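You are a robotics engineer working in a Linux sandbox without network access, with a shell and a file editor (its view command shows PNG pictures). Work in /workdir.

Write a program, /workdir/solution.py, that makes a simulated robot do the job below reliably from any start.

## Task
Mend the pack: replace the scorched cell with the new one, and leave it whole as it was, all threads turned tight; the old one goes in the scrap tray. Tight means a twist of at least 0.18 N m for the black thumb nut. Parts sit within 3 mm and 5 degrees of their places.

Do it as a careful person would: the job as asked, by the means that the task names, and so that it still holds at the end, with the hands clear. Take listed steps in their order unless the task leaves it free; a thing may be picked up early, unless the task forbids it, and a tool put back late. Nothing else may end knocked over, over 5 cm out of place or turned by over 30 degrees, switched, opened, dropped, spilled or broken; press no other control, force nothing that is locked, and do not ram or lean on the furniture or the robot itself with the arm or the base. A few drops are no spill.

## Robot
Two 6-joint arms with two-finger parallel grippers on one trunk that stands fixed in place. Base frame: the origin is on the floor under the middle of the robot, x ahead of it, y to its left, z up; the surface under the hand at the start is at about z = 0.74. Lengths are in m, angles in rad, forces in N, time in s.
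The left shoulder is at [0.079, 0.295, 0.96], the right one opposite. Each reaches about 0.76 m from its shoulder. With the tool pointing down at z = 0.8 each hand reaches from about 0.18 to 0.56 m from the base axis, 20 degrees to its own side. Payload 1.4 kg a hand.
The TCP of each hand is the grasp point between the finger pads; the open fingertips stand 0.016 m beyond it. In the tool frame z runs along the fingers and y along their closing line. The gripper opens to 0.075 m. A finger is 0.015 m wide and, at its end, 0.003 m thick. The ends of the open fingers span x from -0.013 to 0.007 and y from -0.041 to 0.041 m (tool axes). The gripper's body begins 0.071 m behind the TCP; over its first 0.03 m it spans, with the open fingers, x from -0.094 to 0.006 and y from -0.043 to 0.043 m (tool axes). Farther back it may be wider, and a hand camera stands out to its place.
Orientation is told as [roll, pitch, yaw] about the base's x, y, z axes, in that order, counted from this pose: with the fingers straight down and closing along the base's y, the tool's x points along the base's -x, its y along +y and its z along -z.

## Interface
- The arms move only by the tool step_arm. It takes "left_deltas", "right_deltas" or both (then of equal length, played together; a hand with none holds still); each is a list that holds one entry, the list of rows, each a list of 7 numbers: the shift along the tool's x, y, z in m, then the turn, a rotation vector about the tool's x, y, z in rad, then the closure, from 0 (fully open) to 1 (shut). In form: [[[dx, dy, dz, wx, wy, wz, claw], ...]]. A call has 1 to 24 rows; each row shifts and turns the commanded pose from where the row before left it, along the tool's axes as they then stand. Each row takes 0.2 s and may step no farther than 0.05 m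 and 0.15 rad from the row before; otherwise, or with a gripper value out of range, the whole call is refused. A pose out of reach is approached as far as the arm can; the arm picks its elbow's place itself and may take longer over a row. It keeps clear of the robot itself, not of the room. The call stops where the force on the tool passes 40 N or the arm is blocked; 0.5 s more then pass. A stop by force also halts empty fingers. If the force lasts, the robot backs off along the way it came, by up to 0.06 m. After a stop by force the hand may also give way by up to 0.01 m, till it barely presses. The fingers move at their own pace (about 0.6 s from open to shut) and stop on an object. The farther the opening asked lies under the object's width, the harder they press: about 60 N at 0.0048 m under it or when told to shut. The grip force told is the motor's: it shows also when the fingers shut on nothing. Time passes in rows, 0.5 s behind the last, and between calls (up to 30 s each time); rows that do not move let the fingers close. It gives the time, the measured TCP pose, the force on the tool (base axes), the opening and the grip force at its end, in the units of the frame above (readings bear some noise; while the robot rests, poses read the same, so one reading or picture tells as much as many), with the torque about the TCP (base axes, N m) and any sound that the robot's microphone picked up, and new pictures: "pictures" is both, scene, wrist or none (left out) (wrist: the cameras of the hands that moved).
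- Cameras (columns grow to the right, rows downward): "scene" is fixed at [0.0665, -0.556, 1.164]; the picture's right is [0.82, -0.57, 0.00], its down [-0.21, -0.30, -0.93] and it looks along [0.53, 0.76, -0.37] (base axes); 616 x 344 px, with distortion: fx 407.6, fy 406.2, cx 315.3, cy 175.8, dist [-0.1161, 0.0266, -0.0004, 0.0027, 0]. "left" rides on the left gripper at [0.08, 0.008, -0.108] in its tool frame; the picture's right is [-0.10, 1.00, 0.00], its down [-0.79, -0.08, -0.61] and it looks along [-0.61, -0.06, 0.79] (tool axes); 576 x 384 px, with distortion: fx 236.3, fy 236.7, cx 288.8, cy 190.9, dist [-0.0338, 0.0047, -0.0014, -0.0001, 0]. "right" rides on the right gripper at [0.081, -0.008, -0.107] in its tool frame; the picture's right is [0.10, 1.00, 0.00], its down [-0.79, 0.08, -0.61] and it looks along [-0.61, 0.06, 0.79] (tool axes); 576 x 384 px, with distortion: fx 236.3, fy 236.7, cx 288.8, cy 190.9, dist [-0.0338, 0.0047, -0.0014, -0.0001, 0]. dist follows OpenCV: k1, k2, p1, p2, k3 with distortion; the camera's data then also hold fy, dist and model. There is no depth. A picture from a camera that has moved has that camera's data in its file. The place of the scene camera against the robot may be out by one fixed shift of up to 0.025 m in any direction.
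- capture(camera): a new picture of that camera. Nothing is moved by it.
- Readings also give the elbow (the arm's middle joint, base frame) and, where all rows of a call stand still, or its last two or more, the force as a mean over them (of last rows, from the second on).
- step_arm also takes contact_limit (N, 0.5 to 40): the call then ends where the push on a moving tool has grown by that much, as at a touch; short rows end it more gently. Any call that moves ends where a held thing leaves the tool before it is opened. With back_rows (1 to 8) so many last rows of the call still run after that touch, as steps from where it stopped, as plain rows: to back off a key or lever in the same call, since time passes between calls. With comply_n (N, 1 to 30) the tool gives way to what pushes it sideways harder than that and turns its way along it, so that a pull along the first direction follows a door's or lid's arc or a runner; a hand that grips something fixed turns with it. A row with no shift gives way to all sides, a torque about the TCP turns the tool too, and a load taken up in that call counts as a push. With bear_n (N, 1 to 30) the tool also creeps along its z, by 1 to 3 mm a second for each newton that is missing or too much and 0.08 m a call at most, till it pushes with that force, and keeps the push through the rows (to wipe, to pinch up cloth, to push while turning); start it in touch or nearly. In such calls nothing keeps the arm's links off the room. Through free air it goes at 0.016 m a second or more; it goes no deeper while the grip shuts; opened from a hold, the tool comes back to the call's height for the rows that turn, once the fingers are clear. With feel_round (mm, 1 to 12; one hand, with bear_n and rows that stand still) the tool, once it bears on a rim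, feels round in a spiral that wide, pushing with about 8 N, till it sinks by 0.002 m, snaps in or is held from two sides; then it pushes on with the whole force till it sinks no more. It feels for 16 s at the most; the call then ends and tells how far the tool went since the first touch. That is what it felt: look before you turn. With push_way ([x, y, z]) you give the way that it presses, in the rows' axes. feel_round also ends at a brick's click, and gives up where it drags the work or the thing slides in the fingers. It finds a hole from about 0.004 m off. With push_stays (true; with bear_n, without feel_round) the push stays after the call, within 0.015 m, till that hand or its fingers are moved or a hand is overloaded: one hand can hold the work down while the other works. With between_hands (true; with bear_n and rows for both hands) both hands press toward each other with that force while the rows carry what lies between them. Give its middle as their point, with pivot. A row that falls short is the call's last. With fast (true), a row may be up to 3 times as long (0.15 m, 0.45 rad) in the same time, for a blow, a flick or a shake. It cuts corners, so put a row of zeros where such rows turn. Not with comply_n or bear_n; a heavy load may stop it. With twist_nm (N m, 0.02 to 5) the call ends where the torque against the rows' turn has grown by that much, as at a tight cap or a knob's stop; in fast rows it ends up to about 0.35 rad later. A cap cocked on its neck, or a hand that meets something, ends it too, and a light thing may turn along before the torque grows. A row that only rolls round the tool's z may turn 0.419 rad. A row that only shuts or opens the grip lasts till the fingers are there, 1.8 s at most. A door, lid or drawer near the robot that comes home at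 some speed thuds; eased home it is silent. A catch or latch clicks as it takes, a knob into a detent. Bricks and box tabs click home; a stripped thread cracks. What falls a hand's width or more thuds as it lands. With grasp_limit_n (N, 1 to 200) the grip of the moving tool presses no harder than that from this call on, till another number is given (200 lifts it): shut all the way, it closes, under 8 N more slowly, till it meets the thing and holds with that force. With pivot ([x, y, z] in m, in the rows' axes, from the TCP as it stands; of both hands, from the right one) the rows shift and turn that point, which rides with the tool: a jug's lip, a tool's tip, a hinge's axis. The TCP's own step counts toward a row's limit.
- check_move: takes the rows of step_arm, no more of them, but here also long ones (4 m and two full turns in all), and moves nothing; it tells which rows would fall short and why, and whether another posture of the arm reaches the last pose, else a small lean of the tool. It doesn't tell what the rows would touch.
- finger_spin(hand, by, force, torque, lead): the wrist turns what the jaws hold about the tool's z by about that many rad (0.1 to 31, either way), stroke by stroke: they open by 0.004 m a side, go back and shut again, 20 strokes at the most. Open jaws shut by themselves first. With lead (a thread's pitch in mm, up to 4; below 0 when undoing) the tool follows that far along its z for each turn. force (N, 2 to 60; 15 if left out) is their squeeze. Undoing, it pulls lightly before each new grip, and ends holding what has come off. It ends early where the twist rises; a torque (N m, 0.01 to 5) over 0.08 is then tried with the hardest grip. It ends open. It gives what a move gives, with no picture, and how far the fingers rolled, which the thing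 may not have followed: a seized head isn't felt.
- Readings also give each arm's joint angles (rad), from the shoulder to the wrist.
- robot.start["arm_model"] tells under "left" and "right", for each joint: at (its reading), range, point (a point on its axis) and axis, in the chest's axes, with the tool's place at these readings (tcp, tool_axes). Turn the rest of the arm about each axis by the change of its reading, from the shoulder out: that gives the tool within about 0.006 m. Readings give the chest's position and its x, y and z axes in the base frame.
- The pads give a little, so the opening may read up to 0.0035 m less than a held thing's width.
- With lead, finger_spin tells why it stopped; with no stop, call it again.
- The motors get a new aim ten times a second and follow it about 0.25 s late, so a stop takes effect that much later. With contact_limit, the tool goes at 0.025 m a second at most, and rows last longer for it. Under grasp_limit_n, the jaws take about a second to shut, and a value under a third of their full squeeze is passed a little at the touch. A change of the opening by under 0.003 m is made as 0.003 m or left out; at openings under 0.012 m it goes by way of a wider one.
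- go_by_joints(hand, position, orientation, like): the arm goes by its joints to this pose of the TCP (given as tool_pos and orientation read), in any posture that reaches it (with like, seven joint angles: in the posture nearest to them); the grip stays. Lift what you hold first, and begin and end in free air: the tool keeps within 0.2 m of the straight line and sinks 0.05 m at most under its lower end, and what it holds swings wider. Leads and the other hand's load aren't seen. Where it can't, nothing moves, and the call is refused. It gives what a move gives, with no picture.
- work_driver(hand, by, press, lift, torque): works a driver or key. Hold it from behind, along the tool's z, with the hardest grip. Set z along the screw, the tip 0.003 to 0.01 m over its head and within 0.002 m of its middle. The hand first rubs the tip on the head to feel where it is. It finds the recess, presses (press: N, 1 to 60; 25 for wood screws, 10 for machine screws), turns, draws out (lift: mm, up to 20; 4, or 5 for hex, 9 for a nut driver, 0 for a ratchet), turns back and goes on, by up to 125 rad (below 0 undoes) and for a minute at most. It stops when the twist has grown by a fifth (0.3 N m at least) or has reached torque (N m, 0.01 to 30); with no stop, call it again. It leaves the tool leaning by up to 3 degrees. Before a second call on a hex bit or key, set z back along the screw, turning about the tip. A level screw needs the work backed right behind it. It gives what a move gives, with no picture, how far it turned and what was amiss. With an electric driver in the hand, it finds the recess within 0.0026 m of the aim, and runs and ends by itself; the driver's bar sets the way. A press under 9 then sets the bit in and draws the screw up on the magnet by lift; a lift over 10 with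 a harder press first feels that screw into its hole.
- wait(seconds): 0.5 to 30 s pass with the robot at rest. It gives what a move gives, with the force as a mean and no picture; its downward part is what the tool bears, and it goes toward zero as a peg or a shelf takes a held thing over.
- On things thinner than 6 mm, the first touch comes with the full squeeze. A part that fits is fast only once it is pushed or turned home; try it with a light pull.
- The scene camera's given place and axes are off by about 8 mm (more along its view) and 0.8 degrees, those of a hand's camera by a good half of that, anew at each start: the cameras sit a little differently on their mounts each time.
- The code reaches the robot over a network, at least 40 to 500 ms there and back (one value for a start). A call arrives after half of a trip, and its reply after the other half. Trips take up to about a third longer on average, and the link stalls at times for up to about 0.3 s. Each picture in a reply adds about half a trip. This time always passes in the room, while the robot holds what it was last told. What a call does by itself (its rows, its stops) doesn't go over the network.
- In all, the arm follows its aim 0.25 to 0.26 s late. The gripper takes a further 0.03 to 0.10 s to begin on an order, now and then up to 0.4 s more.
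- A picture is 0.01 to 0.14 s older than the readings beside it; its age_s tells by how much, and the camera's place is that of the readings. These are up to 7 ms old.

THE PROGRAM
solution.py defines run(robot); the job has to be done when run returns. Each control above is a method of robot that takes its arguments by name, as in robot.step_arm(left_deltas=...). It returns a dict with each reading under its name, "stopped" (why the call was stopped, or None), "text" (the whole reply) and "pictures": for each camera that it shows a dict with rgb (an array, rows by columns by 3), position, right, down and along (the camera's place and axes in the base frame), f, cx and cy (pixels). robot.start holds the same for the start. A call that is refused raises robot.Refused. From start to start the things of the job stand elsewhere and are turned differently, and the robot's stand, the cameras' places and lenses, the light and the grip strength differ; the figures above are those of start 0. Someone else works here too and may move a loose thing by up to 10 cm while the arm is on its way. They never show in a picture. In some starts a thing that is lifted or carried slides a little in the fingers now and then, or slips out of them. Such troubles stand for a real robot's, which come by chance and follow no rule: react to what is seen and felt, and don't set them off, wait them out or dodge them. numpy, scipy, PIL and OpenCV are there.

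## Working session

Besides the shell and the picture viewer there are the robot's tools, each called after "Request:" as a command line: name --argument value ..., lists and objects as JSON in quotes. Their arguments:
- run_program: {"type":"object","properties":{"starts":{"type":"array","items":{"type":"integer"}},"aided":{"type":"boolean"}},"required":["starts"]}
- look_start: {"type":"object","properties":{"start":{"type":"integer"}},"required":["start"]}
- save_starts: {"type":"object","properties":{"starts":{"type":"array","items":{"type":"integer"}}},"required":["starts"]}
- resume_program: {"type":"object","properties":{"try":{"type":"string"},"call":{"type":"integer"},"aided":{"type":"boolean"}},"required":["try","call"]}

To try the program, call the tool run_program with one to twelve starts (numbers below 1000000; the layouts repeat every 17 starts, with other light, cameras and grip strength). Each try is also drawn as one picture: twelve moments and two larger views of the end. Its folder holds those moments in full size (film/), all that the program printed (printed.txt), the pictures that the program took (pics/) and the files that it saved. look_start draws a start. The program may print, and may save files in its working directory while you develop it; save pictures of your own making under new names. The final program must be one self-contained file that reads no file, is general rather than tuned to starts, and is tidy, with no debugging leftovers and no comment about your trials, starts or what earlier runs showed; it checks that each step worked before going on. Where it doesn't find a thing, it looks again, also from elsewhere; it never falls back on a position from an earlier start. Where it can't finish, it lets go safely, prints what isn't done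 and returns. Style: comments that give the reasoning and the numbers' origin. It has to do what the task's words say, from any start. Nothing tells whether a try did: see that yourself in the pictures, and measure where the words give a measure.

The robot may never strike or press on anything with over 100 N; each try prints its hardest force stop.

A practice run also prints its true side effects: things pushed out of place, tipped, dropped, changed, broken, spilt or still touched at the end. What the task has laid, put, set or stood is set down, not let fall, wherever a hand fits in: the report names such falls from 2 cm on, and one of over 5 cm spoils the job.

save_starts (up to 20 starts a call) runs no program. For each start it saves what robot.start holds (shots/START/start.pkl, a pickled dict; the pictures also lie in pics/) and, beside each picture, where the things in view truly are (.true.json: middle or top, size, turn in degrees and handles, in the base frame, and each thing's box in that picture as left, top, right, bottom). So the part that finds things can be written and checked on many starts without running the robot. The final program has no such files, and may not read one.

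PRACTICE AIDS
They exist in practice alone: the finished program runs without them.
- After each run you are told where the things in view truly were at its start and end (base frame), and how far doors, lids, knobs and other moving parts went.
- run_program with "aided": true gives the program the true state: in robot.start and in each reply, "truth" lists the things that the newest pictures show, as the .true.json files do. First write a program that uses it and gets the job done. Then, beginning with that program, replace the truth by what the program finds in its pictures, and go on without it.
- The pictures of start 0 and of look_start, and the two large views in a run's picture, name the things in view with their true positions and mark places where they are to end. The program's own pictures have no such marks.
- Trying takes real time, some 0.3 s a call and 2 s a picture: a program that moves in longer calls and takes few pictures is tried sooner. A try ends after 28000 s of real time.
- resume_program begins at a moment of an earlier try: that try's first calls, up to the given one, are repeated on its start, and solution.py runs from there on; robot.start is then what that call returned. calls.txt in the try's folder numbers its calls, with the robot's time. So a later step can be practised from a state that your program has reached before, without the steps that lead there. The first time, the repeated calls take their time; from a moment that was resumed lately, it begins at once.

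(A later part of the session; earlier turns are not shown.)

```bash
cd /workdir; cat src/f_hands.py
```

```text
# ---------------------------------------------------------------- picking and placing

# Where a part is to go: the poses that will do, a bonus for each, and the motions (in the bench frame)
# that the hand must be able to make from there.
Goals = namedtuple("Goals", "places bonus motions")
LIFT = up([0, 30 * MM])
TOUCH = 6.5  # N; on the way down, the joints' friction alone reads up to 4
REGRASP = 0.06  # the merit that one more putting down and picking up is worth


class Handler(Bench):
    """Moves parts about. A hand pose's merit is mainly the room, in rad, that it leaves the arm's joints."""

    def room(self, arm, shape, hands, relief, motions):
        """The joints' room at these hand poses and through the motions; -1 where the hand would touch something."""
        flat = hands.reshape(-1, 4, 4)
        room = np.full(len(flat), -1.0)
        at = np.flatnonzero((flat[:, 2, 2] < -0.45) & (np.abs(flat[:, 2, 1]) < 0.3))  # pointing down, jaws about level
        at = at[relief.gap(flat[at], BODY_POINTS, 10 * MM) > 8 * MM]
        at = at[relief.gap(flat[at], np.vstack([finger_points(shape.opening), finger_points(shape.width)]), 3 * MM) > 1.5 * MM]
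        room[at] = np.inf
        for motion in motions:
            room[at] = np.minimum(room[at], arm.solve(motion @ flat[at])[1])
            at = at[room[at] > 0]
        # A near miss counts like a cramped joint.
        room[at] = np.minimum(room[at], np.maximum(0.12, 10 * relief.gap(flat[at], BODY_POINTS, 20 * MM)))
        return room.reshape(hands.shape[:-2])

    def rate(self, arm, part, goals, grasps):
        """The merit of handling a part at each goal, in each of its spins, by each grasp."""
        hands = (goals.places[:, None] @ part.shape.spins)[:, :, None] @ grasps
        room = self.room(arm, part.shape, hands, self.relief(part), goals.motions)
        # At a tilt of 25 degrees a finger's wedge stands upright; from the front the camera sees the most.
        taste = -0.1 * np.abs(hands[..., 2, 0] + np.sin(25 * DEG)) - 0.3 * np.abs(hands[..., 2, 1]) - 0.03 * hands[..., 0, 0]
        merit = np.minimum(room, 0.25) + taste - 0.03 * (arm is not self.arm) + np.reshape(goals.bonus, (-1, 1, 1))
        return np.where(room > 0.06, merit, -np.inf)

    def space(self, part, places):
        """How far the part would be, at these poses, from anything but bare mat."""
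        free = self.bare & (self.relief(part).within(Relief.CELL) == 0)
        free = cv2.distanceTransform(free.astype(np.uint8), cv2.DIST_L2, 5) * Relief.CELL
        return free[Relief.cells(apply(places, part.shape.sparse))].min(-1)

    def clearings(self, part, rest, yaws, count, apart):
        """The best few places on the mat before the pack where the part can be put down in this rest."""
        spots = Relief.spots(10 * MM, (0.3, 0.4))
        spots = spots[(spots[:, 0] < -0.06) & (norm(spots[:, :2] - part.nook, axis=1) < 0.3)]
        places = pose(spots)[:, None] @ turn(yaws) @ rest
        space = self.space(part, places)
        bonus = np.where(space > 15 * MM, 3 * np.minimum(space - 35 * MM, 0), -np.inf) - 0.5 * norm(spots[:, :2] - part.nook, axis=1)[:, None]
        best, chosen = bonus.max(1), []
        while len(chosen) < count and best.max() > -np.inf:
            chosen.append(best.argmax())
            best[norm(spots - spots[chosen[-1]], axis=1) < apart] = -np.inf
        fine = bonus[chosen] > -np.inf
        return Goals(places[chosen][fine], bonus[chosen][fine], LIFT)

    def detours(self, part, direct):
        """Ways to a goal by putting the part down and taking it anew, from the merits of the direct ones.

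        Returns the merit of each arm's each grasp, and the places to put it down with the merit of going on.
        """
        shape = part.shape
        halts = [self.clearings(part, rest, np.arange(0, 360 if abs(rest[2, 2]) < 0.5 else 1, 30) * DEG, 5, 80 * MM) for rest in shape.rests[:2]]
        halts = Goals(np.vstack([halt.places for halt in halts]), 0, LIFT)
        tables = np.array([self.rate(arm, part, halts, shape.grasps).max(1) for arm in self.arms])  # arm, halt, grasp
        held = direct
        for _ in range(3):
            onward = np.minimum(tables, held[:, None]).max((0, 2), initial=-np.inf) - REGRASP
            held = np.maximum(direct, np.minimum(tables, onward[:, None]).max(1, initial=-np.inf))
        return held, halts, onward

    def direct(self, part, goals):
        """For each arm and grasp, the merit of the best goal."""
        return np.array([self.rate(arm, part, goals, part.shape.grasps).max((0, 1), initial=-np.inf) for arm in self.arms])

    def fetch(self, part, goals):
        """Gets the part into a hand so that it can be brought to one of the goals, and returns that one."""
        shape = part.shape
        for _ in range(4):
            if not part.holder:
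                here = Goals(part.pose[None], 0, up([0, shape.draw if part.seated else 30 * MM]))
                picks = np.array([self.rate(arm, part, here, shape.grasps)[0] for arm in self.arms])  # arm, spin, grasp
                held = self.direct(part, goals)
                if np.minimum(picks.max(1), held).max() < 0:
                    held = self.detours(part, held)[0]
                # The weaker end decides, and the other breaks ties.
                merit = np.minimum(picks, held[:, None]) + 0.1 * (picks + held[:, None])
                if merit.max() == -np.inf:
                    raise Mishap(f"no grasp brings the {part.name} to its place")
                arm, spin, grasp = np.unravel_index(merit.argmax(), merit.shape)
                if self.arms[arm] is not self.arm:
                    self.use(self.arms[arm])
                self.pick(part, shape.spins[spin] @ shape.grasps[grasp])
            elif part.holder is not self.arm:
                self.use(part.holder)
            goal = self.best_goal(part, goals)
            if goal is not None:
                return goal
            _, halts, onward = self.detours(part, self.direct(part, goals))
            halt = self.best_goal(part, halts, onward)
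            if halt is None:
                self.shed(part)
            else:
                self.set_down(part, halt)
        raise Mishap(f"the {part.name} doesn't come to lie right")

    def best_goal(self, part, goals, onward=np.inf):
        """The best of the goals for the part as it is held, or None."""
        merit, onward = self.rate(self.arm, part, goals, inv(part.pose)[None])[..., 0], np.reshape(onward, (-1, 1))
        merit = np.minimum(merit, onward) + 0.1 * merit
        if merit.max(initial=-np.inf) == -np.inf:
            return None
        place, spin = np.unravel_index(merit.argmax(), merit.shape)
        return goals.places[place] @ part.shape.spins[spin]

    def watch(self, thing, shift, angle):
        """Looks at a thing, which has to be where it was."""
        if not self.look(thing, shift, angle):
            raise Mishap(f"the {thing.name} isn't where it was")
        for other in self.lost():
            self.spot(other)
            if other.missing:
                raise Mishap(f"the {other.name} isn't where it was")

    def pick(self, part, grasp):
        """Takes the part by this grasp, looking all the way down, and draws it clear."""
        arm, shape = self.arm, part.shape
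        leeway = 1 if part.seated else 3
        self.travel(up(28 * MM) @ part.pose @ grasp)
        arm.play(arm.pause(1, shape.opening))
        self.watch(part, leeway, leeway)
        if not part.seated:
            now, flipped = (self.sight.agreement(shape, part.pose @ flip) for flip in (shape.flips[0], shape.flips[-1]))
            if flipped > now + 0.1:
                part.pose = part.pose @ shape.flips[-1]
                raise Mishap(f"the {part.name} is the other way round")
            if self.room(arm, shape, part.pose @ grasp, self.relief(part), LIFT[:1]) < 0:
                raise Mishap(f"the {part.name} needs another grasp")
        for height in (28 * MM, 0):  # at the first, the fingertips are just above the part
            arm.move(up(height) @ part.pose @ grasp)
            self.watch(part, 1.5, 1.5)
            arm.settle(part.pose @ grasp if height == 0 else up(height) @ part.pose @ grasp, [GRIP], 2.5 * MM if height else 1 * MM)
        arm.play(arm.pause(1, 0), grasp_limit_n=shape.force)
        if abs(arm.width - shape.width) > 4 * MM:
            arm.play(arm.pause(1, shape.opening))
            raise Mishap(f"the fingers missed the {part.name}")
        draw = shape.draw if part.seated else 15 * MM
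        start = arm.tool
        self.hold(part, start)
        self.rise(start, draw)
        self.look()

    def hold(self, part, hand):
        """Notes that the jaws, at this pose, have shut on the part, which centres it between them."""
        place = inv(hand) @ part.pose
        part.pose = part.taken = pose(-apply(place, part.shape.grip * Z)[1] * Y) @ place
        part.holder, part.grasp, part.seated, self.arm.held = self.arm, inv(part.pose), False, part

    def rise(self, start, height):
        """Raises the hand straight up from this pose, in steps that keep it from dragging the pack sideways."""
        arm = self.arm
        for step in np.linspace(0, height, int(np.ceil(height / (9 * MM))) + 1)[1:]:
            arm.correct(arm.sideways(start, GRIP), 0.5)
            arm.move(up(step) @ start, 0.005)

    def height_over(self, goal):
        """How high the held part is over its goal."""
        part = self.arm.held
        return (apply(self.arm.tool @ part.pose, part.shape.middle) - apply(goal, part.shape.middle))[2]

    def lower(self, goal, heights, limit=TOUCH):
        """Aims the held part at these heights over its goal in turn, till it is down or pushes with `limit`.

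        Returns whether it went through them freely. The arm pushes with 1.5 to 6 N for each mm that it is held back.
        """
        arm, part = self.arm, self.arm.held
        hand = goal @ inv(part.pose)
        for height in heights:
            arm.correct(arm.sideways(hand, apply(part.pose, part.shape.middle)), 0.5)
            arm.move(up(height) @ hand, 0.005)
            if arm.push > limit:
                arm.move(up(height + arm.push / 4 * MM) @ hand, 0.005)
                return False
            if self.height_over(goal) < -0.7 * MM:
                return False
        return True

    def let_go(self, floor):
        """Opens the jaws and sees that the part stays put."""
        arm, part = self.arm, self.arm.held
        part.pose, part.floor, part.holder, arm.held = arm.tool @ part.pose, floor, None, None
        arm.play(arm.pause(1, part.shape.opening))
        self.watch(part, 2, 2)

    def set_down(self, part, goal, into=None):
        """Stands the held part on the mat, or in the tray `into`."""
        arm = self.arm
        self.travel(goal @ inv(part.pose))
        for height in (30 * MM, 10 * MM):
            if into:
                before = into.middle
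                self.watch(into, 3, 2)
                goal = pose((into.middle - before) * [1, 1, 0]) @ goal
            else:
                self.look()
            if self.lost() or not into and self.space(part, goal) < 8 * MM:
                raise Mishap(f"the place for the {part.name} isn't free")
            if self.room(arm, part.shape, goal @ inv(part.pose), self.relief(), LIFT[:1]) < 0:
                raise Mishap(f"the {part.name} has shifted in the fingers")
            arm.move(up(height) @ goal @ inv(part.pose))
        self.lower(goal, np.r_[6, np.arange(3, -11, -1.5)] * MM)
        if self.height_over(goal) > 7 * MM:
            raise Mishap(f"something is in the way of the {part.name}")
        self.let_go(apply(goal, part.shape.points)[:, 2].min())

    def shed(self, part):
        """The last resort for a part that sits badly in the jaws: it is let go where it, or a finger, touches the mat."""
        part.pose = inv(part.grasp)
        yaws = np.arange(0, 360, 30) * DEG
        for rest in part.shape.rests:
            goal = self.best_goal(part, self.clearings(part, rest, yaws, 20, 30 * MM))
            if goal is not None:
                self.travel(goal @ part.grasp)
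                self.arm.move(up(40 * MM) @ goal @ part.grasp)
                self.lower(goal, np.arange(38, -11, -2) * MM)
                return self.let_go(0)
        raise Mishap(f"there is no place to put the {part.name} down")

    def insert(self, part, goal):
        """Lowers the held part into the pack until it bears on its seat."""
        arm, shape = self.arm, part.shape

        def hand(height, offset=(0, 0, 0)):
            return pose(offset) @ up(height) @ goal @ inv(part.pose)

        # What is held hides much of the pack, so the first look is taken from a little aside.
        self.travel(hand(shape.draw, -45 * MM * X), roughly=True)
        self.look()
        self.travel(hand(0))
        self.look()
        if self.room(arm, shape, hand(0), self.relief(), up([0, shape.draw])) < 0.02:
            raise Mishap(f"the {part.name} has shifted in the fingers")
        over = shape.entry + 7 * MM
        if shape.draw > over + 10 * MM:  # a cell first passes between its neighbours, with 4 mm to spare
            arm.move(hand(shape.draw + 3 * MM))
            arm.settle(hand(shape.draw + 3 * MM), apply(part.pose, shape.keys), 1.2 * MM, level=True)
            if not self.lower(goal, np.arange(shape.draw, over, -4 * MM)):
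                raise Mishap(f"the {part.name} doesn't pass")
        # A picture tells the least along its line of sight, so the retries go that way first.
        ahead, aside = unit(hand(0)[:3, 0] * [1, 1, 0]), hand(0)[:3, 1]
        for a, b in ((0, 0), (1, 0), (-1, 0), (0, 1), (0, -1), (2, 0), (-2, 0), (0, 0)):
            offset = (a * ahead + b * aside) * 1.1 * MM
            arm.move(hand(over, offset), 0.005)
            arm.wound[:] = 0
            self.look()
            arm.move(hand(shape.entry + 1.5 * MM, offset), 0.003)
            arm.settle(hand(shape.entry + 1.5 * MM, offset), apply(part.pose, shape.keys), 0.5 * MM, level=True)
            place = pose(offset) @ goal
            # Once it is well inside, a snug fit is given a firm push, though not one that slides it in the jaws.
            if self.lower(place, shape.entry - np.arange(0, 10, 1.5) * MM) and self.height_over(goal) < shape.entry - 4 * MM:
                self.lower(place, np.arange(shape.entry - 12 * MM, 4 * MM, -3.5 * MM), 20)
                self.lower(place, np.arange(3, -12, -1.5) * MM, 20)
            self.look()
            if self.height_over(goal) < min(3 * MM, shape.entry / 2):
                return
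        raise Mishap(f"the {part.name} doesn't go in")
```

```bash
cd /workdir; cat src/d_arm.py; cat src/a_head.py
```

```text
# ---------------------------------------------------------------- the arms

JOINTS = [0, 1, 3, 4, 5, 6]  # the third of the seven readings is a dummy
ELBOW = 2
# What lies between the motors' readings and the tool's true pose, with its standard deviations: each joint's
# zero, its sag per N m, a shift of the tool, a shift of the bench frame, and each joint's play.
ZERO, SAG, TOOL, FRAME, PLAY = (slice(k, k + 6) for k in range(0, 30, 6))
ERROR_SIZE = np.r_[np.array([1, 2, 2.5, 3.5, 2.5, 4]) * DEG, np.array([0, 0.15, 0.3, 0.7, 0.6, 0]) * DEG,
                   [1.5 * MM] * 3, [0.4 * DEG] * 3, np.array([50, 50, 5]) * MM, np.array([0.7, 0.7, 8]) * DEG,
                   np.array([0.12, 0.06, 0.06, 0.1, 0.15, 0.15]) * DEG]
WINDUP = np.r_[[6 * MM] * 3, [4 * DEG] * 3]  # the most that corrections may add up to: about 8 N on a blocked hand


class Arm:
    """One arm. Its goals are true poses in the bench frame; a Kalman filter, fed by the hand camera's
    pictures of the pack, learns how they differ from what the motors read."""

    def __init__(self, robot, name):
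        self.robot, self.name, self.side = robot, name, 1 if name == "left" else -1
        model = robot.start["arm_model"][name]
        chest = np.array(robot.start["chest position"])
        self.rest, (self.low, self.high) = np.array(model["at"])[JOINTS], np.array(model["range"])[JOINTS].T
        self.low[ELBOW] = 0.4  # it is straight at 0.24, and nearly stretched the arm follows its aim badly
        self.points, self.axes = np.array(model["point"])[JOINTS] + chest, unit(np.array(model["axis"])[JOINTS])
        self.rest_pose = pose(model["tcp"] + chest, Rotation.from_matrix(np.transpose(model["tool_axes"])).as_rotvec())
        self.bench = pose((0.55, 0, 0.74))  # the bench frame in the base frame; until the pack is found, the middle of the reach
        self.error, self.doubt = np.zeros(30), np.diag(ERROR_SIZE ** 2)
        self.joints, self.held = self.rest, None
        self.take(robot.start)
        self.aim, self.wound = self.read, np.zeros(6)  # the commanded pose, and the corrections made to it
        self.claw = 1 - min(self.width / OPEN, 1)
        self.mount = inv(self.read) @ Picture(robot.start["pictures"][name]).read
        # Swung out to its own side, the arm leaves the whole bench to the other.
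        self.home = self.solve(inv(self.bench) @ tool_pose((0.2, self.side * 0.46, 1.0), self.side * 45 * DEG, 0))[0]

    def chain(self, joints):
        """The tool's pose in the base frame, with a point on each joint's axis and that axis."""
        steps = pose(self.points) @ pose(rotvec=self.axes * (joints - self.rest)[..., None]) @ pose(-self.points)
        frame, points, axes = np.eye(4), [], []
        for k in range(6):
            frame = frame @ steps[..., k, :, :]
            points.append(apply(frame, self.points[k]))
            axes.append(frame[..., :3, :3] @ self.axes[k])
        return frame @ self.rest_pose, np.stack(points, axis=-2), np.stack(axes, axis=-2)

    @staticmethod
    def jacobian(tool, points, axes):
        """How the tool moves, in its own axes, with each joint."""
        return adjoint(inv(tool)) @ np.swapaxes(np.concatenate([np.cross(points, axes), axes], axis=-1), -1, -2)

    def true_pose(self, joints):
        """The tool's pose in the bench frame at these readings, its Jacobian, and the load on each joint."""
        _, points, axes = self.chain(joints)
        # Rough masses of upper arm, forearm, wrist and hand, with the last joint that carries each:
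        # only the shape of the load matters, as the filter learns its size.
        masses = ((1, [1, 2], 1), (1, [2, 3], 2), (0.6, [4], 3), (0.8, [5], 5))
        load = sum(mass * (np.arange(6) <= last)
                   * (np.cross(points[..., at, :].mean(-2, keepdims=True) - points, -9.8 * Z) * axes).sum(-1)
                   for mass, at, last in masses)
        error = self.error
        tool, points, axes = self.chain(joints + error[ZERO] + error[SAG] * load + error[PLAY])
        tool = tool @ exp(error[TOOL])
        return exp(error[FRAME]) @ inv(self.bench) @ tool, self.jacobian(tool, points, axes), load

    def solve(self, goals, start=(0.3, 0.6, 1.4, 0.9, 1.57, 0), spare=0.0):
        """The readings that bring the tool nearest to each goal, and the room (rad) left to the joints' stops.

        The room is -1 where the goal is out of reach. Begun from the middle of its range, the wrist's roll
        finds the right way round.
        """
        shape, goals = goals.shape[:-2], goals.reshape(-1, 4, 4)
        joints = np.array(np.broadcast_to(start, (len(goals), 6)), float)
        low, high = self.low + spare, self.high - spare
        scale = np.array([1, 1, 1, 0.2, 0.2, 0.2])  # a radian counts like the hand's length
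        misses, busy = np.zeros(len(goals)), np.arange(len(goals))
        for _ in range(30):
            if not len(busy):
                break
            now = joints[busy]
            tool, slopes, _ = self.true_pose(now)
            miss, slopes = scale * log(inv(tool) @ goals[busy]), scale[:, None] * slopes
            pull = np.einsum("nij,ni->nj", slopes, miss)
            free = ~((now <= low) & (pull < 0) | (now >= high) & (pull > 0))
            slopes = slopes * free[:, None]
            damping = (2e-5 + 0.15 * norm(miss, axis=1))[:, None, None] * np.eye(6)  # keeps it from swinging about a far goal
            step = np.linalg.solve(np.swapaxes(slopes, 1, 2) @ slopes + damping, (pull * free)[..., None])[..., 0]
            size = np.abs(step).max(1)
            joints[busy] = np.clip(now + step / np.maximum(size / 0.5, 1)[:, None], low, high)
            misses[busy], busy = norm(miss, axis=1), busy[size > 3e-4]
        room = np.minimum(joints - self.low, self.high - joints)
        room[:, ELBOW] /= 2  # the elbow moves twice as far as the others for a change of reach
        return joints.reshape(shape + (6,)), np.where(misses < 0.5 * MM, room.min(1), -1).reshape(shape)

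    def take(self, reply):
        """Takes in a reply's readings."""
        self.reply = reply
        rotvec = Rotation.from_euler("xyz", reply[self.name + "_orientation"]).as_rotvec()
        self.read = pose(reply[self.name + "_tool_pos"], rotvec) @ DOWN
        self.width = reply[self.name + "_grip_width"]
        self.push, self.twist = reply[self.name + "_force"][2], reply[self.name + "_torque"][2]
        # The joints are told coarsely, the pose finely: one Newton step makes them agree.
        joints = np.array(reply[self.name + "_joint angles"])[JOINTS]
        tool, points, axes = self.chain(joints)
        slopes = self.jacobian(tool, points, axes)
        joints = joints + np.linalg.solve(slopes.T @ slopes + 1e-6 * np.eye(6), slopes.T @ log(inv(tool) @ self.read))
        # A joint's play is forgotten as it moves.
        kept = np.ones(30)
        kept[PLAY] = np.exp(-np.abs(joints - self.joints) / 0.03 - 0.05)
        self.error = self.error * kept
        self.doubt = self.doubt * np.outer(kept, kept) + np.diag(ERROR_SIZE ** 2 * (1 - kept ** 2))
        self.joints = joints

    @property
    def tool(self):
        return self.true_pose(self.joints)[0]

    def view(self):
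        """The bench frame as the camera is expected to see it, its covariance, and how it moves with each error."""
        tool, per_joint, load = self.true_pose(self.joints)
        slopes = np.hstack([per_joint, per_joint * load, np.eye(6), adjoint(inv(tool)), per_joint])
        slopes = -adjoint(inv(self.mount)) @ slopes
        return inv(tool @ self.mount), slopes @ self.doubt @ slopes.T + spread(0.15, 0.03), slopes

    def learn(self, shift, after):
        """Kalman update from a picture that moved the view by `shift` and narrowed its covariance to `after`."""
        _, before, slopes = self.view()
        gain = self.doubt @ slopes.T @ inv(before)
        self.error = self.error + gain @ shift
        self.doubt = self.doubt - gain @ (before - after) @ gain.T

    def tie(self, seen):
        """Starts the filter anew from one view of the bench frame, good to about 2 mm and a degree."""
        self.error = np.zeros(30)
        place = self.tool @ self.mount @ seen
        self.bench = self.bench @ pose(place[:3, 3] * [1, 1, 0], log(place)[3:] * Z)
        weight = inv(adjoint(seen) @ spread(2, 1) @ adjoint(seen).T)
        for _ in range(3):  # the step is too large for one linear update
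            self.doubt = np.diag(ERROR_SIZE ** 2)
            view, before, _ = self.view()
            after = inv(inv(before) + weight)
            self.learn(after @ weight @ log(seen @ inv(view)), after)

    def hand(self, fingers=FINGER_MASKS):
        """The hand's own parts as bodies that ride with the camera."""
        frame = inv(self.mount)
        return [Body(fingers[side], frame @ pose(side * self.width / 2 * Y), True, None) for side in (-1, 1)] + [Body(PALM, frame, True, None)]

    def find_fingers(self):
        """Learns how the camera sits on its mount, from the open fingers' outline against the mat."""
        bodies = [Body(body.solids, self.mount @ body.pose, False, 0) for body in self.hand(FINGERS)]
        fit = Fit(self.picture(), inv(self.mount), bodies + [Body(MAT, turn(np.pi, X, Z / 2), True, None)], [spread((3, 3, 6), 0.3)])
        if fit.quality(0) > 0.6:
            self.mount = inv(fit.view)
        return fit.quality(0) > 0.6

    def rows_by_joints(self, path, pace=0.035):
        """Rows along a path of readings, at this pace in m a row and just under the 0.15 rad allowed.

        The joints trail their aims unequally, which throws the hand off its path. So shoulder and elbow
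        keep the pace too, as if on levers of 0.25 m.
        """
        aims = np.vstack([self.aim[None], self.chain(path)[0]])
        steps = log(inv(aims[:-1]) @ aims[1:])
        swings = 0.25 * np.abs(np.diff(path, axis=0, prepend=path[:1])[:, :ELBOW + 1]).max(1)
        cost = np.maximum(np.maximum(norm(steps[:, :3], axis=1), swings) / pace, norm(steps[:, 3:], axis=1) / 0.146)
        cost = np.r_[0, np.cumsum(cost + 1e-9)]
        count = int(np.ceil(cost[-1]))
        at = np.interp(np.linspace(0, cost[-1], count + 1), cost, np.arange(len(aims)))
        leg = np.minimum(at.astype(int), len(steps) - 1)
        aims = aims[leg] @ exp(steps[leg] * (at - leg)[:, None])
        self.aim = aims[-1]
        return [row + [self.claw] for row in log(inv(aims[:-1]) @ aims[1:]).tolist()]

    def rows(self, goals, pace=0.015):
        """Rows through true poses in the bench frame."""
        path, room = self.solve(goals.reshape(-1, 4, 4))
        if room.min() < 0:
            raise Mishap(f"a pose is out of the {self.name} arm's reach")
        return self.rows_by_joints(path, pace)

    def pause(self, count=1, opening=None):
        """Rows that stand still, with the jaws set to this opening from now on."""
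        if opening is not None:
            self.claw = float(np.clip(1 - opening / OPEN, 0, 1))
        return [[0.0] * 6 + [self.claw] for _ in range(count)]

    def play(self, rows, **options):
        """Plays rows. Returns whether they were stopped by a twist that was asked for; any other stop is a mishap."""
        stopped = None
        while rows and not stopped:
            try:
                self.take(self.robot.step_arm(**{self.name + "_deltas": [rows[:24]]}, **options))
            except self.robot.Refused as refusal:
                self.aim = self.read
                raise Mishap(f"a move was refused: {refusal}") from None
            rows, stopped = rows[24:], self.reply["stopped"]
        if stopped:
            self.aim = self.read
        if self.held and self.width < self.held.shape.width / 2:
            part, self.held = self.held, None
            part.pose, part.holder, part.missing = self.tool @ part.pose, None, True
            raise Mishap(f"the {part.name} slipped out of the fingers")
        if stopped and "twist_nm" not in options:
            raise Mishap(f"the {self.name} arm was stopped: {stopped}")
        return bool(stopped)

    def move(self, goal, pace=0.015):
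        self.play(self.rows(goal, pace))

    def correct(self, goal, share):
        """Has the next rows make up for a share of what the tool falls short of its goal by.

        Friction leaves it up to 3 mm short, and the robot's own commanded pose drifts from `aim`.
        """
        step = np.clip(self.wound + share * log(inv(self.tool) @ goal), -WINDUP, WINDUP) - self.wound
        self.wound, self.aim = self.wound + step, self.aim @ exp(-step)

    def sideways(self, goal, point):
        """The goal, raised or lowered so that this point of the tool is at its present height."""
        return up(apply(self.tool, point)[2] - apply(goal, point)[2]) @ goal

    def settle(self, goal, points, within, level=False):
        """Brings these points of the tool close to their goals; with `level`, only sideways."""
        for _ in range(4):
            wanted = self.sideways(goal, np.mean(points, axis=0)) if level else goal
            if norm(apply(wanted, points) - apply(self.tool, points), axis=1).max() < within:
                return
            self.correct(wanted, 0.7)
            self.move(goal)

    def picture(self):
        """A picture with its readings, after a row at rest: a picture is up to 0.14 s older than they are."""
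        self.play(self.pause(), pictures="wrist")
        return Picture(self.reply["pictures"][self.name])


"""Mends the five-cell pack: nuts, cover and contact strip off, the scorched cell into the scrap tray,
the new cell in, and everything back on with the nuts turned tight.

The motors' readings are off by several degrees, while the parts have a millimetre of play. So every move is
steered by the hand cameras: models of the parts are laid on the edges in their pictures, which tells where
the things are, how a part sits in the fingers, and how each arm's readings err.
"""
from collections import namedtuple

import cv2
import numpy as np
from numpy.linalg import inv, norm
from scipy.linalg import block_diag
from scipy.ndimage import gaussian_filter1d, maximum_filter
from scipy.spatial import ConvexHull
from scipy.spatial.transform import Rotation

MM = 1e-3
DEG = np.pi / 180
TURN = 2 * np.pi


class Mishap(Exception):
    """Something went otherwise than planned, and the step has to be taken up anew."""


class Unfinished(Exception):
    """A step that could not be made to work."""


# ---------------------------------------------------------------- poses
# A pose is a 4 x 4 matrix. These functions also take whole arrays of them.

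X, Y, Z = np.eye(3)


def pose(position=(0, 0, 0), rotvec=(0, 0, 0)):
    position, rotvec = np.broadcast_arrays(np.asarray(position, float), np.asarray(rotvec, float))
    out = np.zeros(position.shape[:-1] + (4, 4))
    out[..., :3, :3] = Rotation.from_rotvec(rotvec.reshape(-1, 3).copy()).as_matrix().reshape(position.shape + (3,))
    out[..., :3, 3], out[..., 3, 3] = position, 1
    return out


def up(height):
    return pose(np.multiply.outer(height, Z))


def turn(angle, axis=Z, centre=(0, 0, 0)):
    return pose(centre) @ pose(rotvec=np.multiply.outer(angle, axis)) @ pose(np.negative(centre))


def apply(frame, points):
    points = np.asarray(points, float)
    return points @ np.swapaxes(frame[..., :3, :3], -1, -2) + (frame[..., None, :3, 3] if points.ndim > 1 else frame[..., :3, 3])


def log(frame):
    """Shift and rotation vector of a pose: the inverse of exp()."""
    shift = frame[..., :3, 3]
    rotvec = Rotation.from_matrix(frame[..., :3, :3].reshape(-1, 3, 3)).as_rotvec()
    return np.concatenate([shift, rotvec.reshape(shift.shape)], axis=-1)


def exp(twist):
    return pose(twist[..., :3], twist[..., 3:])


def adjoint(frame):
    """Carries a small motion told in a frame's own axes to the axes around it."""
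    out = np.zeros(frame.shape[:-2] + (6, 6))
    out[..., :3, :3] = out[..., 3:, 3:] = frame[..., :3, :3]
    out[..., :3, 3:] = np.cross(frame[..., :3, 3:], frame[..., :3, :3], axis=-2)
    return out


def unit(vector):
    return np.asarray(vector, float) / np.maximum(norm(vector, axis=-1, keepdims=True), 1e-12)


def spread(shift, angle):
    """Covariance of a pose from its standard deviations in mm and degrees (one number, or one for each axis)."""
    return np.diag(np.r_[np.ones(3) * shift * MM, np.ones(3) * angle * DEG] ** 2)


DOWN = np.diag([-1.0, 1.0, -1.0, 1.0])  # the tool with its fingers straight down and its camera toward -x
GRIP = np.array([1, 0, 10]) * MM  # parts are taken near the fingertips, which end 8 mm below this point of the tool


def tool_pose(point, yaw, tilt):
    """The tool with its grip at `point` and its jaws level, the wrist leaning toward the camera by `tilt`."""
    return pose(point) @ turn(yaw) @ turn(np.negative(tilt), Y) @ DOWN @ pose(-GRIP)
```

```bash
cd /workdir; cat src/e_bench.py
```

```text
# ---------------------------------------------------------------- knowing the bench

class Thing:
    """A body and what is known of it. Its pose is told in the bench frame, or in its holder's tool frame.

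    seat: its place in the pack. While it is seated there, it is a landmark.
    nook: where on the mat it is best put aside, so that the others find room too.
    grasp: the tool's pose on it when the jaws shut. taken: its pose in the jaws since then, or since it last slid.
    """

    def __init__(self, name, shape, seat=None, nook=(-100, 100)):
        self.name, self.shape, self.seat, self.nook = name, shape, seat, np.array(nook) * MM
        self.pose, self.floor = seat, 0 if seat is None else seat[2, 3]
        self.seated, self.missing = seat is not None, seat is None
        self.holder = self.grasp = self.taken = None

    @property
    def middle(self):
        return apply(self.pose, self.shape.middle)

    def guess(self, shift, angle):
        """Its likely pose on its floor, and the covariance of that for this leeway in mm and degrees."""
        place, firm = self.shape.laid(self.pose, self.floor), 0.7
        change = log(inv(self.pose) @ place)
        if norm(change[:3]) > 5 * MM or norm(change[3:]) > 8 * DEG:  # it is leaning on something
            place, firm = self.pose, 3
        return place, self.doubt(inv(place) @ pose(self.middle), spread((shift, shift, firm), (firm, firm, angle)))

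    def doubt(self, frame, covariance):
        """A covariance, told about a frame in the thing's own, in its own axes. A round thing's spin is left alone."""
        carry = adjoint(frame)
        carry[5] *= not self.shape.is_round
        return carry @ covariance @ carry.T


class Relief:
    """How high these things stand over each cell of the bench."""

    CELL, HALF = 2.5 * MM, 240
    FLOOR = np.stack(np.meshgrid(*[np.arange(-HALF, HALF + 1) * CELL] * 2, [0], indexing="ij"), axis=-1)[:, :, 0]

    def __init__(self, things):
        points = np.vstack([apply(thing.pose, thing.shape.points) for thing in things])
        self.heights, self.widened = np.zeros(self.FLOOR.shape[:2], np.float32), {}
        np.maximum.at(self.heights, self.cells(points), points[:, 2])

    @staticmethod
    def spots(step, reach):
        """A grid of points on the mat, as far out along x and y as `reach`."""
        return np.stack(np.meshgrid(*(np.arange(-end, end, step) for end in reach), 0.0), axis=-1).reshape(-1, 3)

    @classmethod
    def cells(cls, points):
        at = np.clip(np.rint(points[..., :2] / cls.CELL).astype(int) + cls.HALF, 0, 2 * cls.HALF)
        return at[..., 0], at[..., 1]

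    def within(self, margin):
        """The greatest height within this margin of each cell."""
        if margin not in self.widened:
            disc = cv2.getStructuringElement(cv2.MORPH_ELLIPSE, (2 * round(margin / self.CELL) + 1,) * 2)
            self.widened[margin] = cv2.dilate(self.heights, disc)
        return self.widened[margin]

    def gap(self, frames, points, margin, floor=0):
        """For each frame, the least height of its points over whatever stands within the margin."""
        heights, gaps = np.maximum(self.within(margin), floor), []
        for some in np.array_split(frames, len(frames) // 1000 + 1):
            moved = apply(some, points)
            gaps.append((moved[..., 2] - heights[self.cells(moved)]).min(-1))
        return np.concatenate(gaps)


def finger_points(opening):
    return np.vstack([FINGER_POINTS[side] + side * opening / 2 * Y for side in (-1, 1)])


def arch(heights):
    """The lowest arch over a row of heights."""
    ramps = 0.05 * np.linspace(-1, 1, 101)[:, None] ** 3 * np.arange(len(heights))
    return ((heights - ramps).max(1, keepdims=True) + ramps).min(0)


# The left hand's lookouts (x, y, z in mm, yaw and tilt in degrees); the right one's are their mirror images.
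# Between them they show the mat all round the pack, and they turn each joint far enough to tell its errors.
LOOKOUTS = ((-130, 20, 200, 0, 5), (-70, -110, 190, -15, 30), (-10, 90, 180, -85, 22), (-70, 170, 180, 30, 15))
FAR_LOOKOUTS = ((-170, 250, 200, 0, 0), (20, 290, 180, -70, 15), (-200, -100, 200, -30, 0), (20, -60, 180, -75, 35))
# These are told in the base frame. They stay over the bench's near edge and well above the pack's height.
FIRST_VIEWS = tuple((260, y, 1020, yaw, tilt) for y, yaw, tilt in
                    ((140, -10, 25), (80, -35, 25), (250, -30, 20), (140, 25, 25), (100, 0, 10), (0, -20, 20)))
SIGHTED = 0.28  # the merit from which a sighting counts; a thing in plain view gets 0.35 to 0.8


class Bench:
    """What is on the bench, kept up to date from the hands' pictures, and safe ways for the hands over it."""

    def __init__(self, robot):
        self.arms = [Arm(robot, "left"), Arm(robot, "right")]
        self.fixture, self.base = Thing("fixture", FIXTURE, pose()), Thing("base", BASE, pose())
        self.cells = [Thing("cell", GOOD_CELL, pose((0, y * MM, CELL_SEAT))) for y in SOCKETS]
        self.strip = Thing("contact strip", STRIP, up(STRIP_SEAT), (-100, 0))
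        self.cover = Thing("cover", COVER, up(COVER_SEAT), (-170, 0))
        self.nuts = [Thing(side + " nut", NUT, pose((0, y * MM, NUT_SEAT)), (-100, 1.7 * y)) for side, y in zip(("left", "right"), STUDS)]
        self.tray, self.new_cell = Thing("scrap tray", TRAY), Thing("new cell", GOOD_CELL)
        self.leaflet, self.holder = self.scenery = Thing("leaflet", LEAFLET), Thing("cell holder", HOLDER)  # only to be kept clear of
        self.things = [self.fixture, self.base, *self.cells, self.strip, self.cover, *self.nuts, *self.scenery, self.tray, self.new_cell]
        self.bare = np.zeros(Relief.FLOOR.shape[:2], bool)  # where the mat showed when last seen
        self.arm, self.sight = self.arms[0], None  # the arm at work, and its last picture

    def relief(self, without=None):
        return Relief([thing for thing in self.things if not (thing.missing or thing.holder or thing is without)])

    # ------------------------------------------------------------ looking

    def bodies(self, sought):
        """The known things, and them and the hand as bodies; those in `sought` numbered, at the poses it gives."""
        arm, numbers = self.arm, {thing: k + 1 for k, thing in enumerate(sought)}
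        things = [thing for thing in self.things if thing in sought or not thing.missing and thing.holder in (None, arm)]
        bodies = []
        for thing in things:
            place, rides = sought[thing][0] if thing in sought else thing.pose, thing.holder is arm
            number = numbers.get(thing, 0 if thing.seated else None)
            bodies.append(Body(thing.shape.solids, inv(arm.mount) @ place if rides else place, rides, number))
        return things, bodies + arm.hand() + [Body(MAT, pose(), False, None)]

    def fit(self, picture, sought, unsteady=0):
        """Fits the view, and the things in `sought`, which gives a pose and a covariance for each."""
        view, doubt, _ = self.arm.view()
        # The bench frame goes with the pack's base. That has some play on its fixture, and the cover has on the base.
        loose = {self.fixture: (pose(), spread((0.5, 0.5, 0.2), (0.1, 0.1, 0.2)) + unsteady)}
        if self.cover.seated and self.cover not in sought:
            loose[self.cover] = self.cover.seat, spread((0.7, 0.7, 0.3), (0.15, 0.6, 0.4))
        sought = {**sought, **loose}
        return Fit(picture, view, self.bodies(sought)[1], [doubt + unsteady] + [doubt for _, doubt in sought.values()])

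    def fit_with_held(self, picture, sought):
        """Fits these things and the held part, with ever more leeway for that until its outline is found."""
        part, number, best = self.arm.held, len(sought) + 1, None
        for shift, angle in ((0.6, 1), (4, 7), (9, 20)):
            # The jaws leave it free to slide and turn in their own plane only.
            doubt = part.doubt(inv(part.taken) @ pose(GRIP), spread((shift, 0.4, shift), (0.7 + angle / 8, angle, 0.7 + angle / 8)))
            fit = self.fit(picture, {**sought, part: (part.taken, doubt)})
            slid = fit.shift[6 * number:6 * number + 6]
            strained = slid @ np.linalg.pinv(doubt, hermitian=True) @ slid > 12
            merit = fit.quality(number) - 0.1 * strained - 0.02 * shift
            if best is None or merit > best[0]:
                best = merit, fit, shift
            if merit > 0.65 and not strained:
                break
        merit, fit, shift = best
        if merit > 0.3:
            part.pose = self.arm.mount @ fit.pose(number)
            part.taken = part.pose if shift > 1 else part.taken
        return fit

    def look(self, thing=None, shift=2, angle=2):
        """Takes a picture and learns all it can from it. Returns whether `thing` is within this leeway of its place."""
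        arm = self.arm
        picture = arm.picture()
        sought = {thing: thing.guess(shift, angle)} if thing else {}
        fit = self.fit_with_held(picture, sought) if arm.held else self.fit(picture, sought)
        if thing and not fit.shows(1):
            thing.missing = True
            fit = self.fit(picture, {})
        elif thing:
            thing.pose, thing.missing = fit.pose(1), False
        if fit.found.sum() > 0.4 * fit.due.sum() or fit.due.sum() < 20:
            arm.learn(fit.shift[:6], fit.doubt[:6, :6])
        self.take_stock(picture, thing)
        return thing is not None and not thing.missing

    def take_stock(self, picture, checked):
        """Notes where the mat is bare, and misses the loose things in whose places it shows."""
        things, bodies = self.bodies({})
        sight = self.sight = Sight(picture, self.arm.view()[0], bodies)
        for index, thing in enumerate(things):
            own = (sight.owner == index) & (sight.depth > 0)
            if not (thing.seated or thing.holder or thing is checked) and own.sum() >= 15 and sight.mat[own].mean() > 0.65:
                thing.missing = True
        in_sight = cv2.erode(((sight.owner == len(bodies) - 1) & (sight.depth > 0) & (sight.depth < 0.5)).astype(np.uint8), np.ones((5, 5)))
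        at, seen = sight.find(Relief.FLOOR)
        self.bare = np.where(seen & (in_sight[at] > 0), sight.mat[at], self.bare)

    def spot(self, thing, sight=None, beat=SIGHTED):
        """Searches a picture, by default the last, for a thing. A sighting counts if its merit beats the one given.

        Returns the merit: the likeness in colour times the share of outline found, less for a far or partial view.
        """
        sight, shape, was_missing = sight or self.sight, thing.shape, thing.missing
        thing.missing = True
        others = sight.hand + [body._replace(number=None) for body in self.bodies({})[1] if not body.rides]
        sight, thing.missing = Sight(sight.picture, sight.view, others), was_missing
        spots = Relief.spots(max(shape.size / 20, 5 * MM), (0.35, 0.6))
        spots[:, 2] = self.relief(thing).within(Relief.CELL)[Relief.cells(spots)]
        guesses = sight.scan(shape, spots[spots[:, 2] < 0.1], np.arange(0, 360, 15) * DEG)
        # What slips from the fingers may also have stayed where it was, or have dropped into its seat.
        for guess in guesses + [place for place in (thing.pose, thing.seat) if place is not None]:
            leeway = 2 + shape.size / MM / 40
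            doubt = thing.doubt(inv(guess) @ pose(apply(guess, shape.middle)), spread((leeway, leeway, 1.5), (1.5, 1.5, 5)))
            fit = Fit(sight.picture, sight.view, others + [Body(shape.solids, guess, False, 1)], [spread(0.01, 0.01), doubt])
            place = max((fit.pose(1) @ flip for flip in shape.flips), key=lambda place: sight.agreement(shape, place))
            merit = sight.likeness(shape, place, pose()[None])[0] * fit.found[1] / (fit.due[1] + 15)
            if fit.shows(1) and merit > beat:
                beat, thing.pose, thing.missing = merit, place, False
                thing.floor = apply(guess, shape.points)[:, 2].min()
        return beat

    def go_to(self, lookout, frame=pose()):
        x, y, z, yaw, tilt = lookout
        side = self.arm.side
        self.travel(frame @ tool_pose(np.array([x, side * y, z]) * MM, side * yaw * DEG, tilt * DEG), roughly=True)
        if self.arm.claw and not self.arm.held:
            self.arm.play(self.arm.pause(1, OPEN))

    def visit(self, lookout):
        self.go_to(lookout)
        self.look()
        return self.sight

    def find(self, thing):
        """Searches for a missing thing: from where the hand is, then from both hands' lookouts, nearest first."""
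        self.travel(self.arm.tool, roughly=True)
        self.look()
        last = thing.nook if thing.pose is None else thing.middle[:2]
        for arm in sorted(self.arms, key=lambda arm: arm is not self.arm):
            for lookout in sorted(LOOKOUTS + FAR_LOOKOUTS, key=lambda at: norm(np.array([at[0], arm.side * at[1]]) * MM - last)):
                self.spot(thing)
                if not thing.missing:
                    return
                self.use(arm)
                self.visit(lookout)
        self.spot(thing)
        if thing.missing:
            raise Unfinished(f"the {thing.name} is nowhere to be seen")

    def lost(self):
        return [thing for thing in self.things if thing.missing and thing not in self.scenery]

    def find_pack(self, pack):
        """Searches the present view for the whole pack, and ties this arm's bench frame to it."""
        arm = self.arm
        picture, view = arm.picture(), arm.view()[0]
        # Until then the camera's pitch is off by some degrees, so the pack may seem to hover or to be sunk.
        others = arm.hand() + [Body(MAT, up(-0.1), False, None)]
        spots = Relief.spots(12.5 * MM, (0.25, 0.4))
        guesses = Sight(picture, view, others).scan(pack, spots, np.arange(-80, 81, 10) * DEG, rise=20 * MM)
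        doubts = [spread(0.01, 0.01), spread((6, 6, 10), 4)]
        fits = [Fit(picture, view, others + [Body(pack.solids, guess, False, 1)], doubts) for guess in guesses]
        fits = [fit for fit in fits if fit.quality(1) > 0.6 and fit.found[1] > 100]
        if fits:
            arm.tie(view @ max(fits, key=lambda fit: fit.quality(1)).pose(1))
        return bool(fits)

    def find_leaflet(self, sights):
        """Places the leaflet behind the pack so that these pictures show the mat before its foot, and not on it."""
        points = np.array([(x, y, max(x, 0) * np.tan(60 * DEG)) for x in (-20, -6, 4, 12) for y in range(-200, 201, 25)]) * MM
        grid = np.stack(np.meshgrid(np.arange(60, 280, 6), np.arange(-300, 301, 15), 0), axis=-1).reshape(-1, 1, 3)
        places = (pose(grid * MM) @ turn(np.arange(-30, 31, 3) * DEG)).reshape(-1, 4, 4)
        right, wrong = np.zeros((2, len(places)))
        for sight in sights:
            at, seen = sight.find(apply(places, points))
            fits = sight.mat[at] == (points[:, 0] < 0)
            right, wrong = right + (seen & fits).sum(1), wrong + (seen & ~fits).sum(1)
        best = (right - 2 * wrong).argmax()
        if right[best] > 4 * wrong[best]:
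            self.leaflet.pose, self.leaflet.missing = places[best], False

    def survey(self):
        """Finds the pack from afar, has each arm find its own fingers and the pack from near, and searches the bench."""
        pack = Shape([solid.moved(thing.pose) for thing in self.things if thing.seated for solid in thing.shape.solids])
        left, right = self.arms
        self.use(left)
        for view in FIRST_VIEWS:
            self.go_to(view, inv(left.bench))
            if self.find_pack(pack):
                break
        else:
            raise Unfinished("the pack is nowhere to be seen")
        right.bench, sights = left.bench, []
        for arm in self.arms:
            self.use(arm)
            for lookout in LOOKOUTS + FAR_LOOKOUTS:
                self.go_to(lookout)
                if arm.find_fingers() and self.find_pack(pack):
                    break
            else:
                raise Unfinished(f"the {arm.name} hand doesn't see its fingers and the pack")
            sights += [self.visit(lookout) for lookout in LOOKOUTS]
        self.find_leaflet(sights)
        for thing in (self.holder, self.tray, self.new_cell):
            merit = SIGHTED
            for sight in sights:
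                merit = self.spot(thing, sight, merit)

    # ------------------------------------------------------------ travelling

    def use(self, arm):
        """Puts this arm to work, and the other out of its way."""
        for other in self.arms:
            if other is not arm and np.abs(other.joints - other.home).max() > 0.1:
                self.route(other, other.home)
        self.arm = arm

    def travel(self, goal, roughly=False):
        """Takes the hand to the lowest safe place straight over a goal; with `roughly`, over the nearest in reach."""
        end, room = self.arm.solve(goal, spare=0.12 * roughly)
        if room < 0 and not roughly:
            raise Mishap(f"a pose is out of the {self.arm.name} arm's reach")
        self.route(self.arm, end)

    def route(self, arm, end):
        """Goes straight up, and along the joints' direct way to these readings, arched over what is in the way."""
        relief = self.relief()
        points = np.vstack([finger_points(arm.width), BODY_POINTS] + ([apply(arm.held.pose, arm.held.shape.sparse)] if arm.held else []))
        path = np.linspace(arm.joints, end, 40)
        direct = poses = arm.true_pose(path)[0]
        lift = np.zeros(len(path))
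        for _ in range(6):
            # It stays 12 mm above a cell's height everywhere, since a loose thing may have been moved.
            short = 12 * MM - relief.gap(poses, points, 15 * MM, floor=65 * MM)
            if short.max() < 3 * MM:
                break
            lift = arch(np.maximum(lift + short, 0))
            path = arm.solve(up(lift) @ direct, path)[0]
            poses = arm.true_pose(path)[0]
        else:
            raise Mishap(f"the {arm.name} arm has no clear way")
        # The arm trails its aim by a quarter of a second: a row at rest keeps it from cutting the corner.
        rows = arm.rows_by_joints(path[:1], 0.02) + arm.pause() if lift[0] > 3 * MM else []
        arm.play(rows + arm.rows_by_joints(path, 0.03 if arm.held else 0.04))
        arm.wound[:] = 0
        arm.correct(poses[-1], 0.4)
        arm.wound[:] = 0
```

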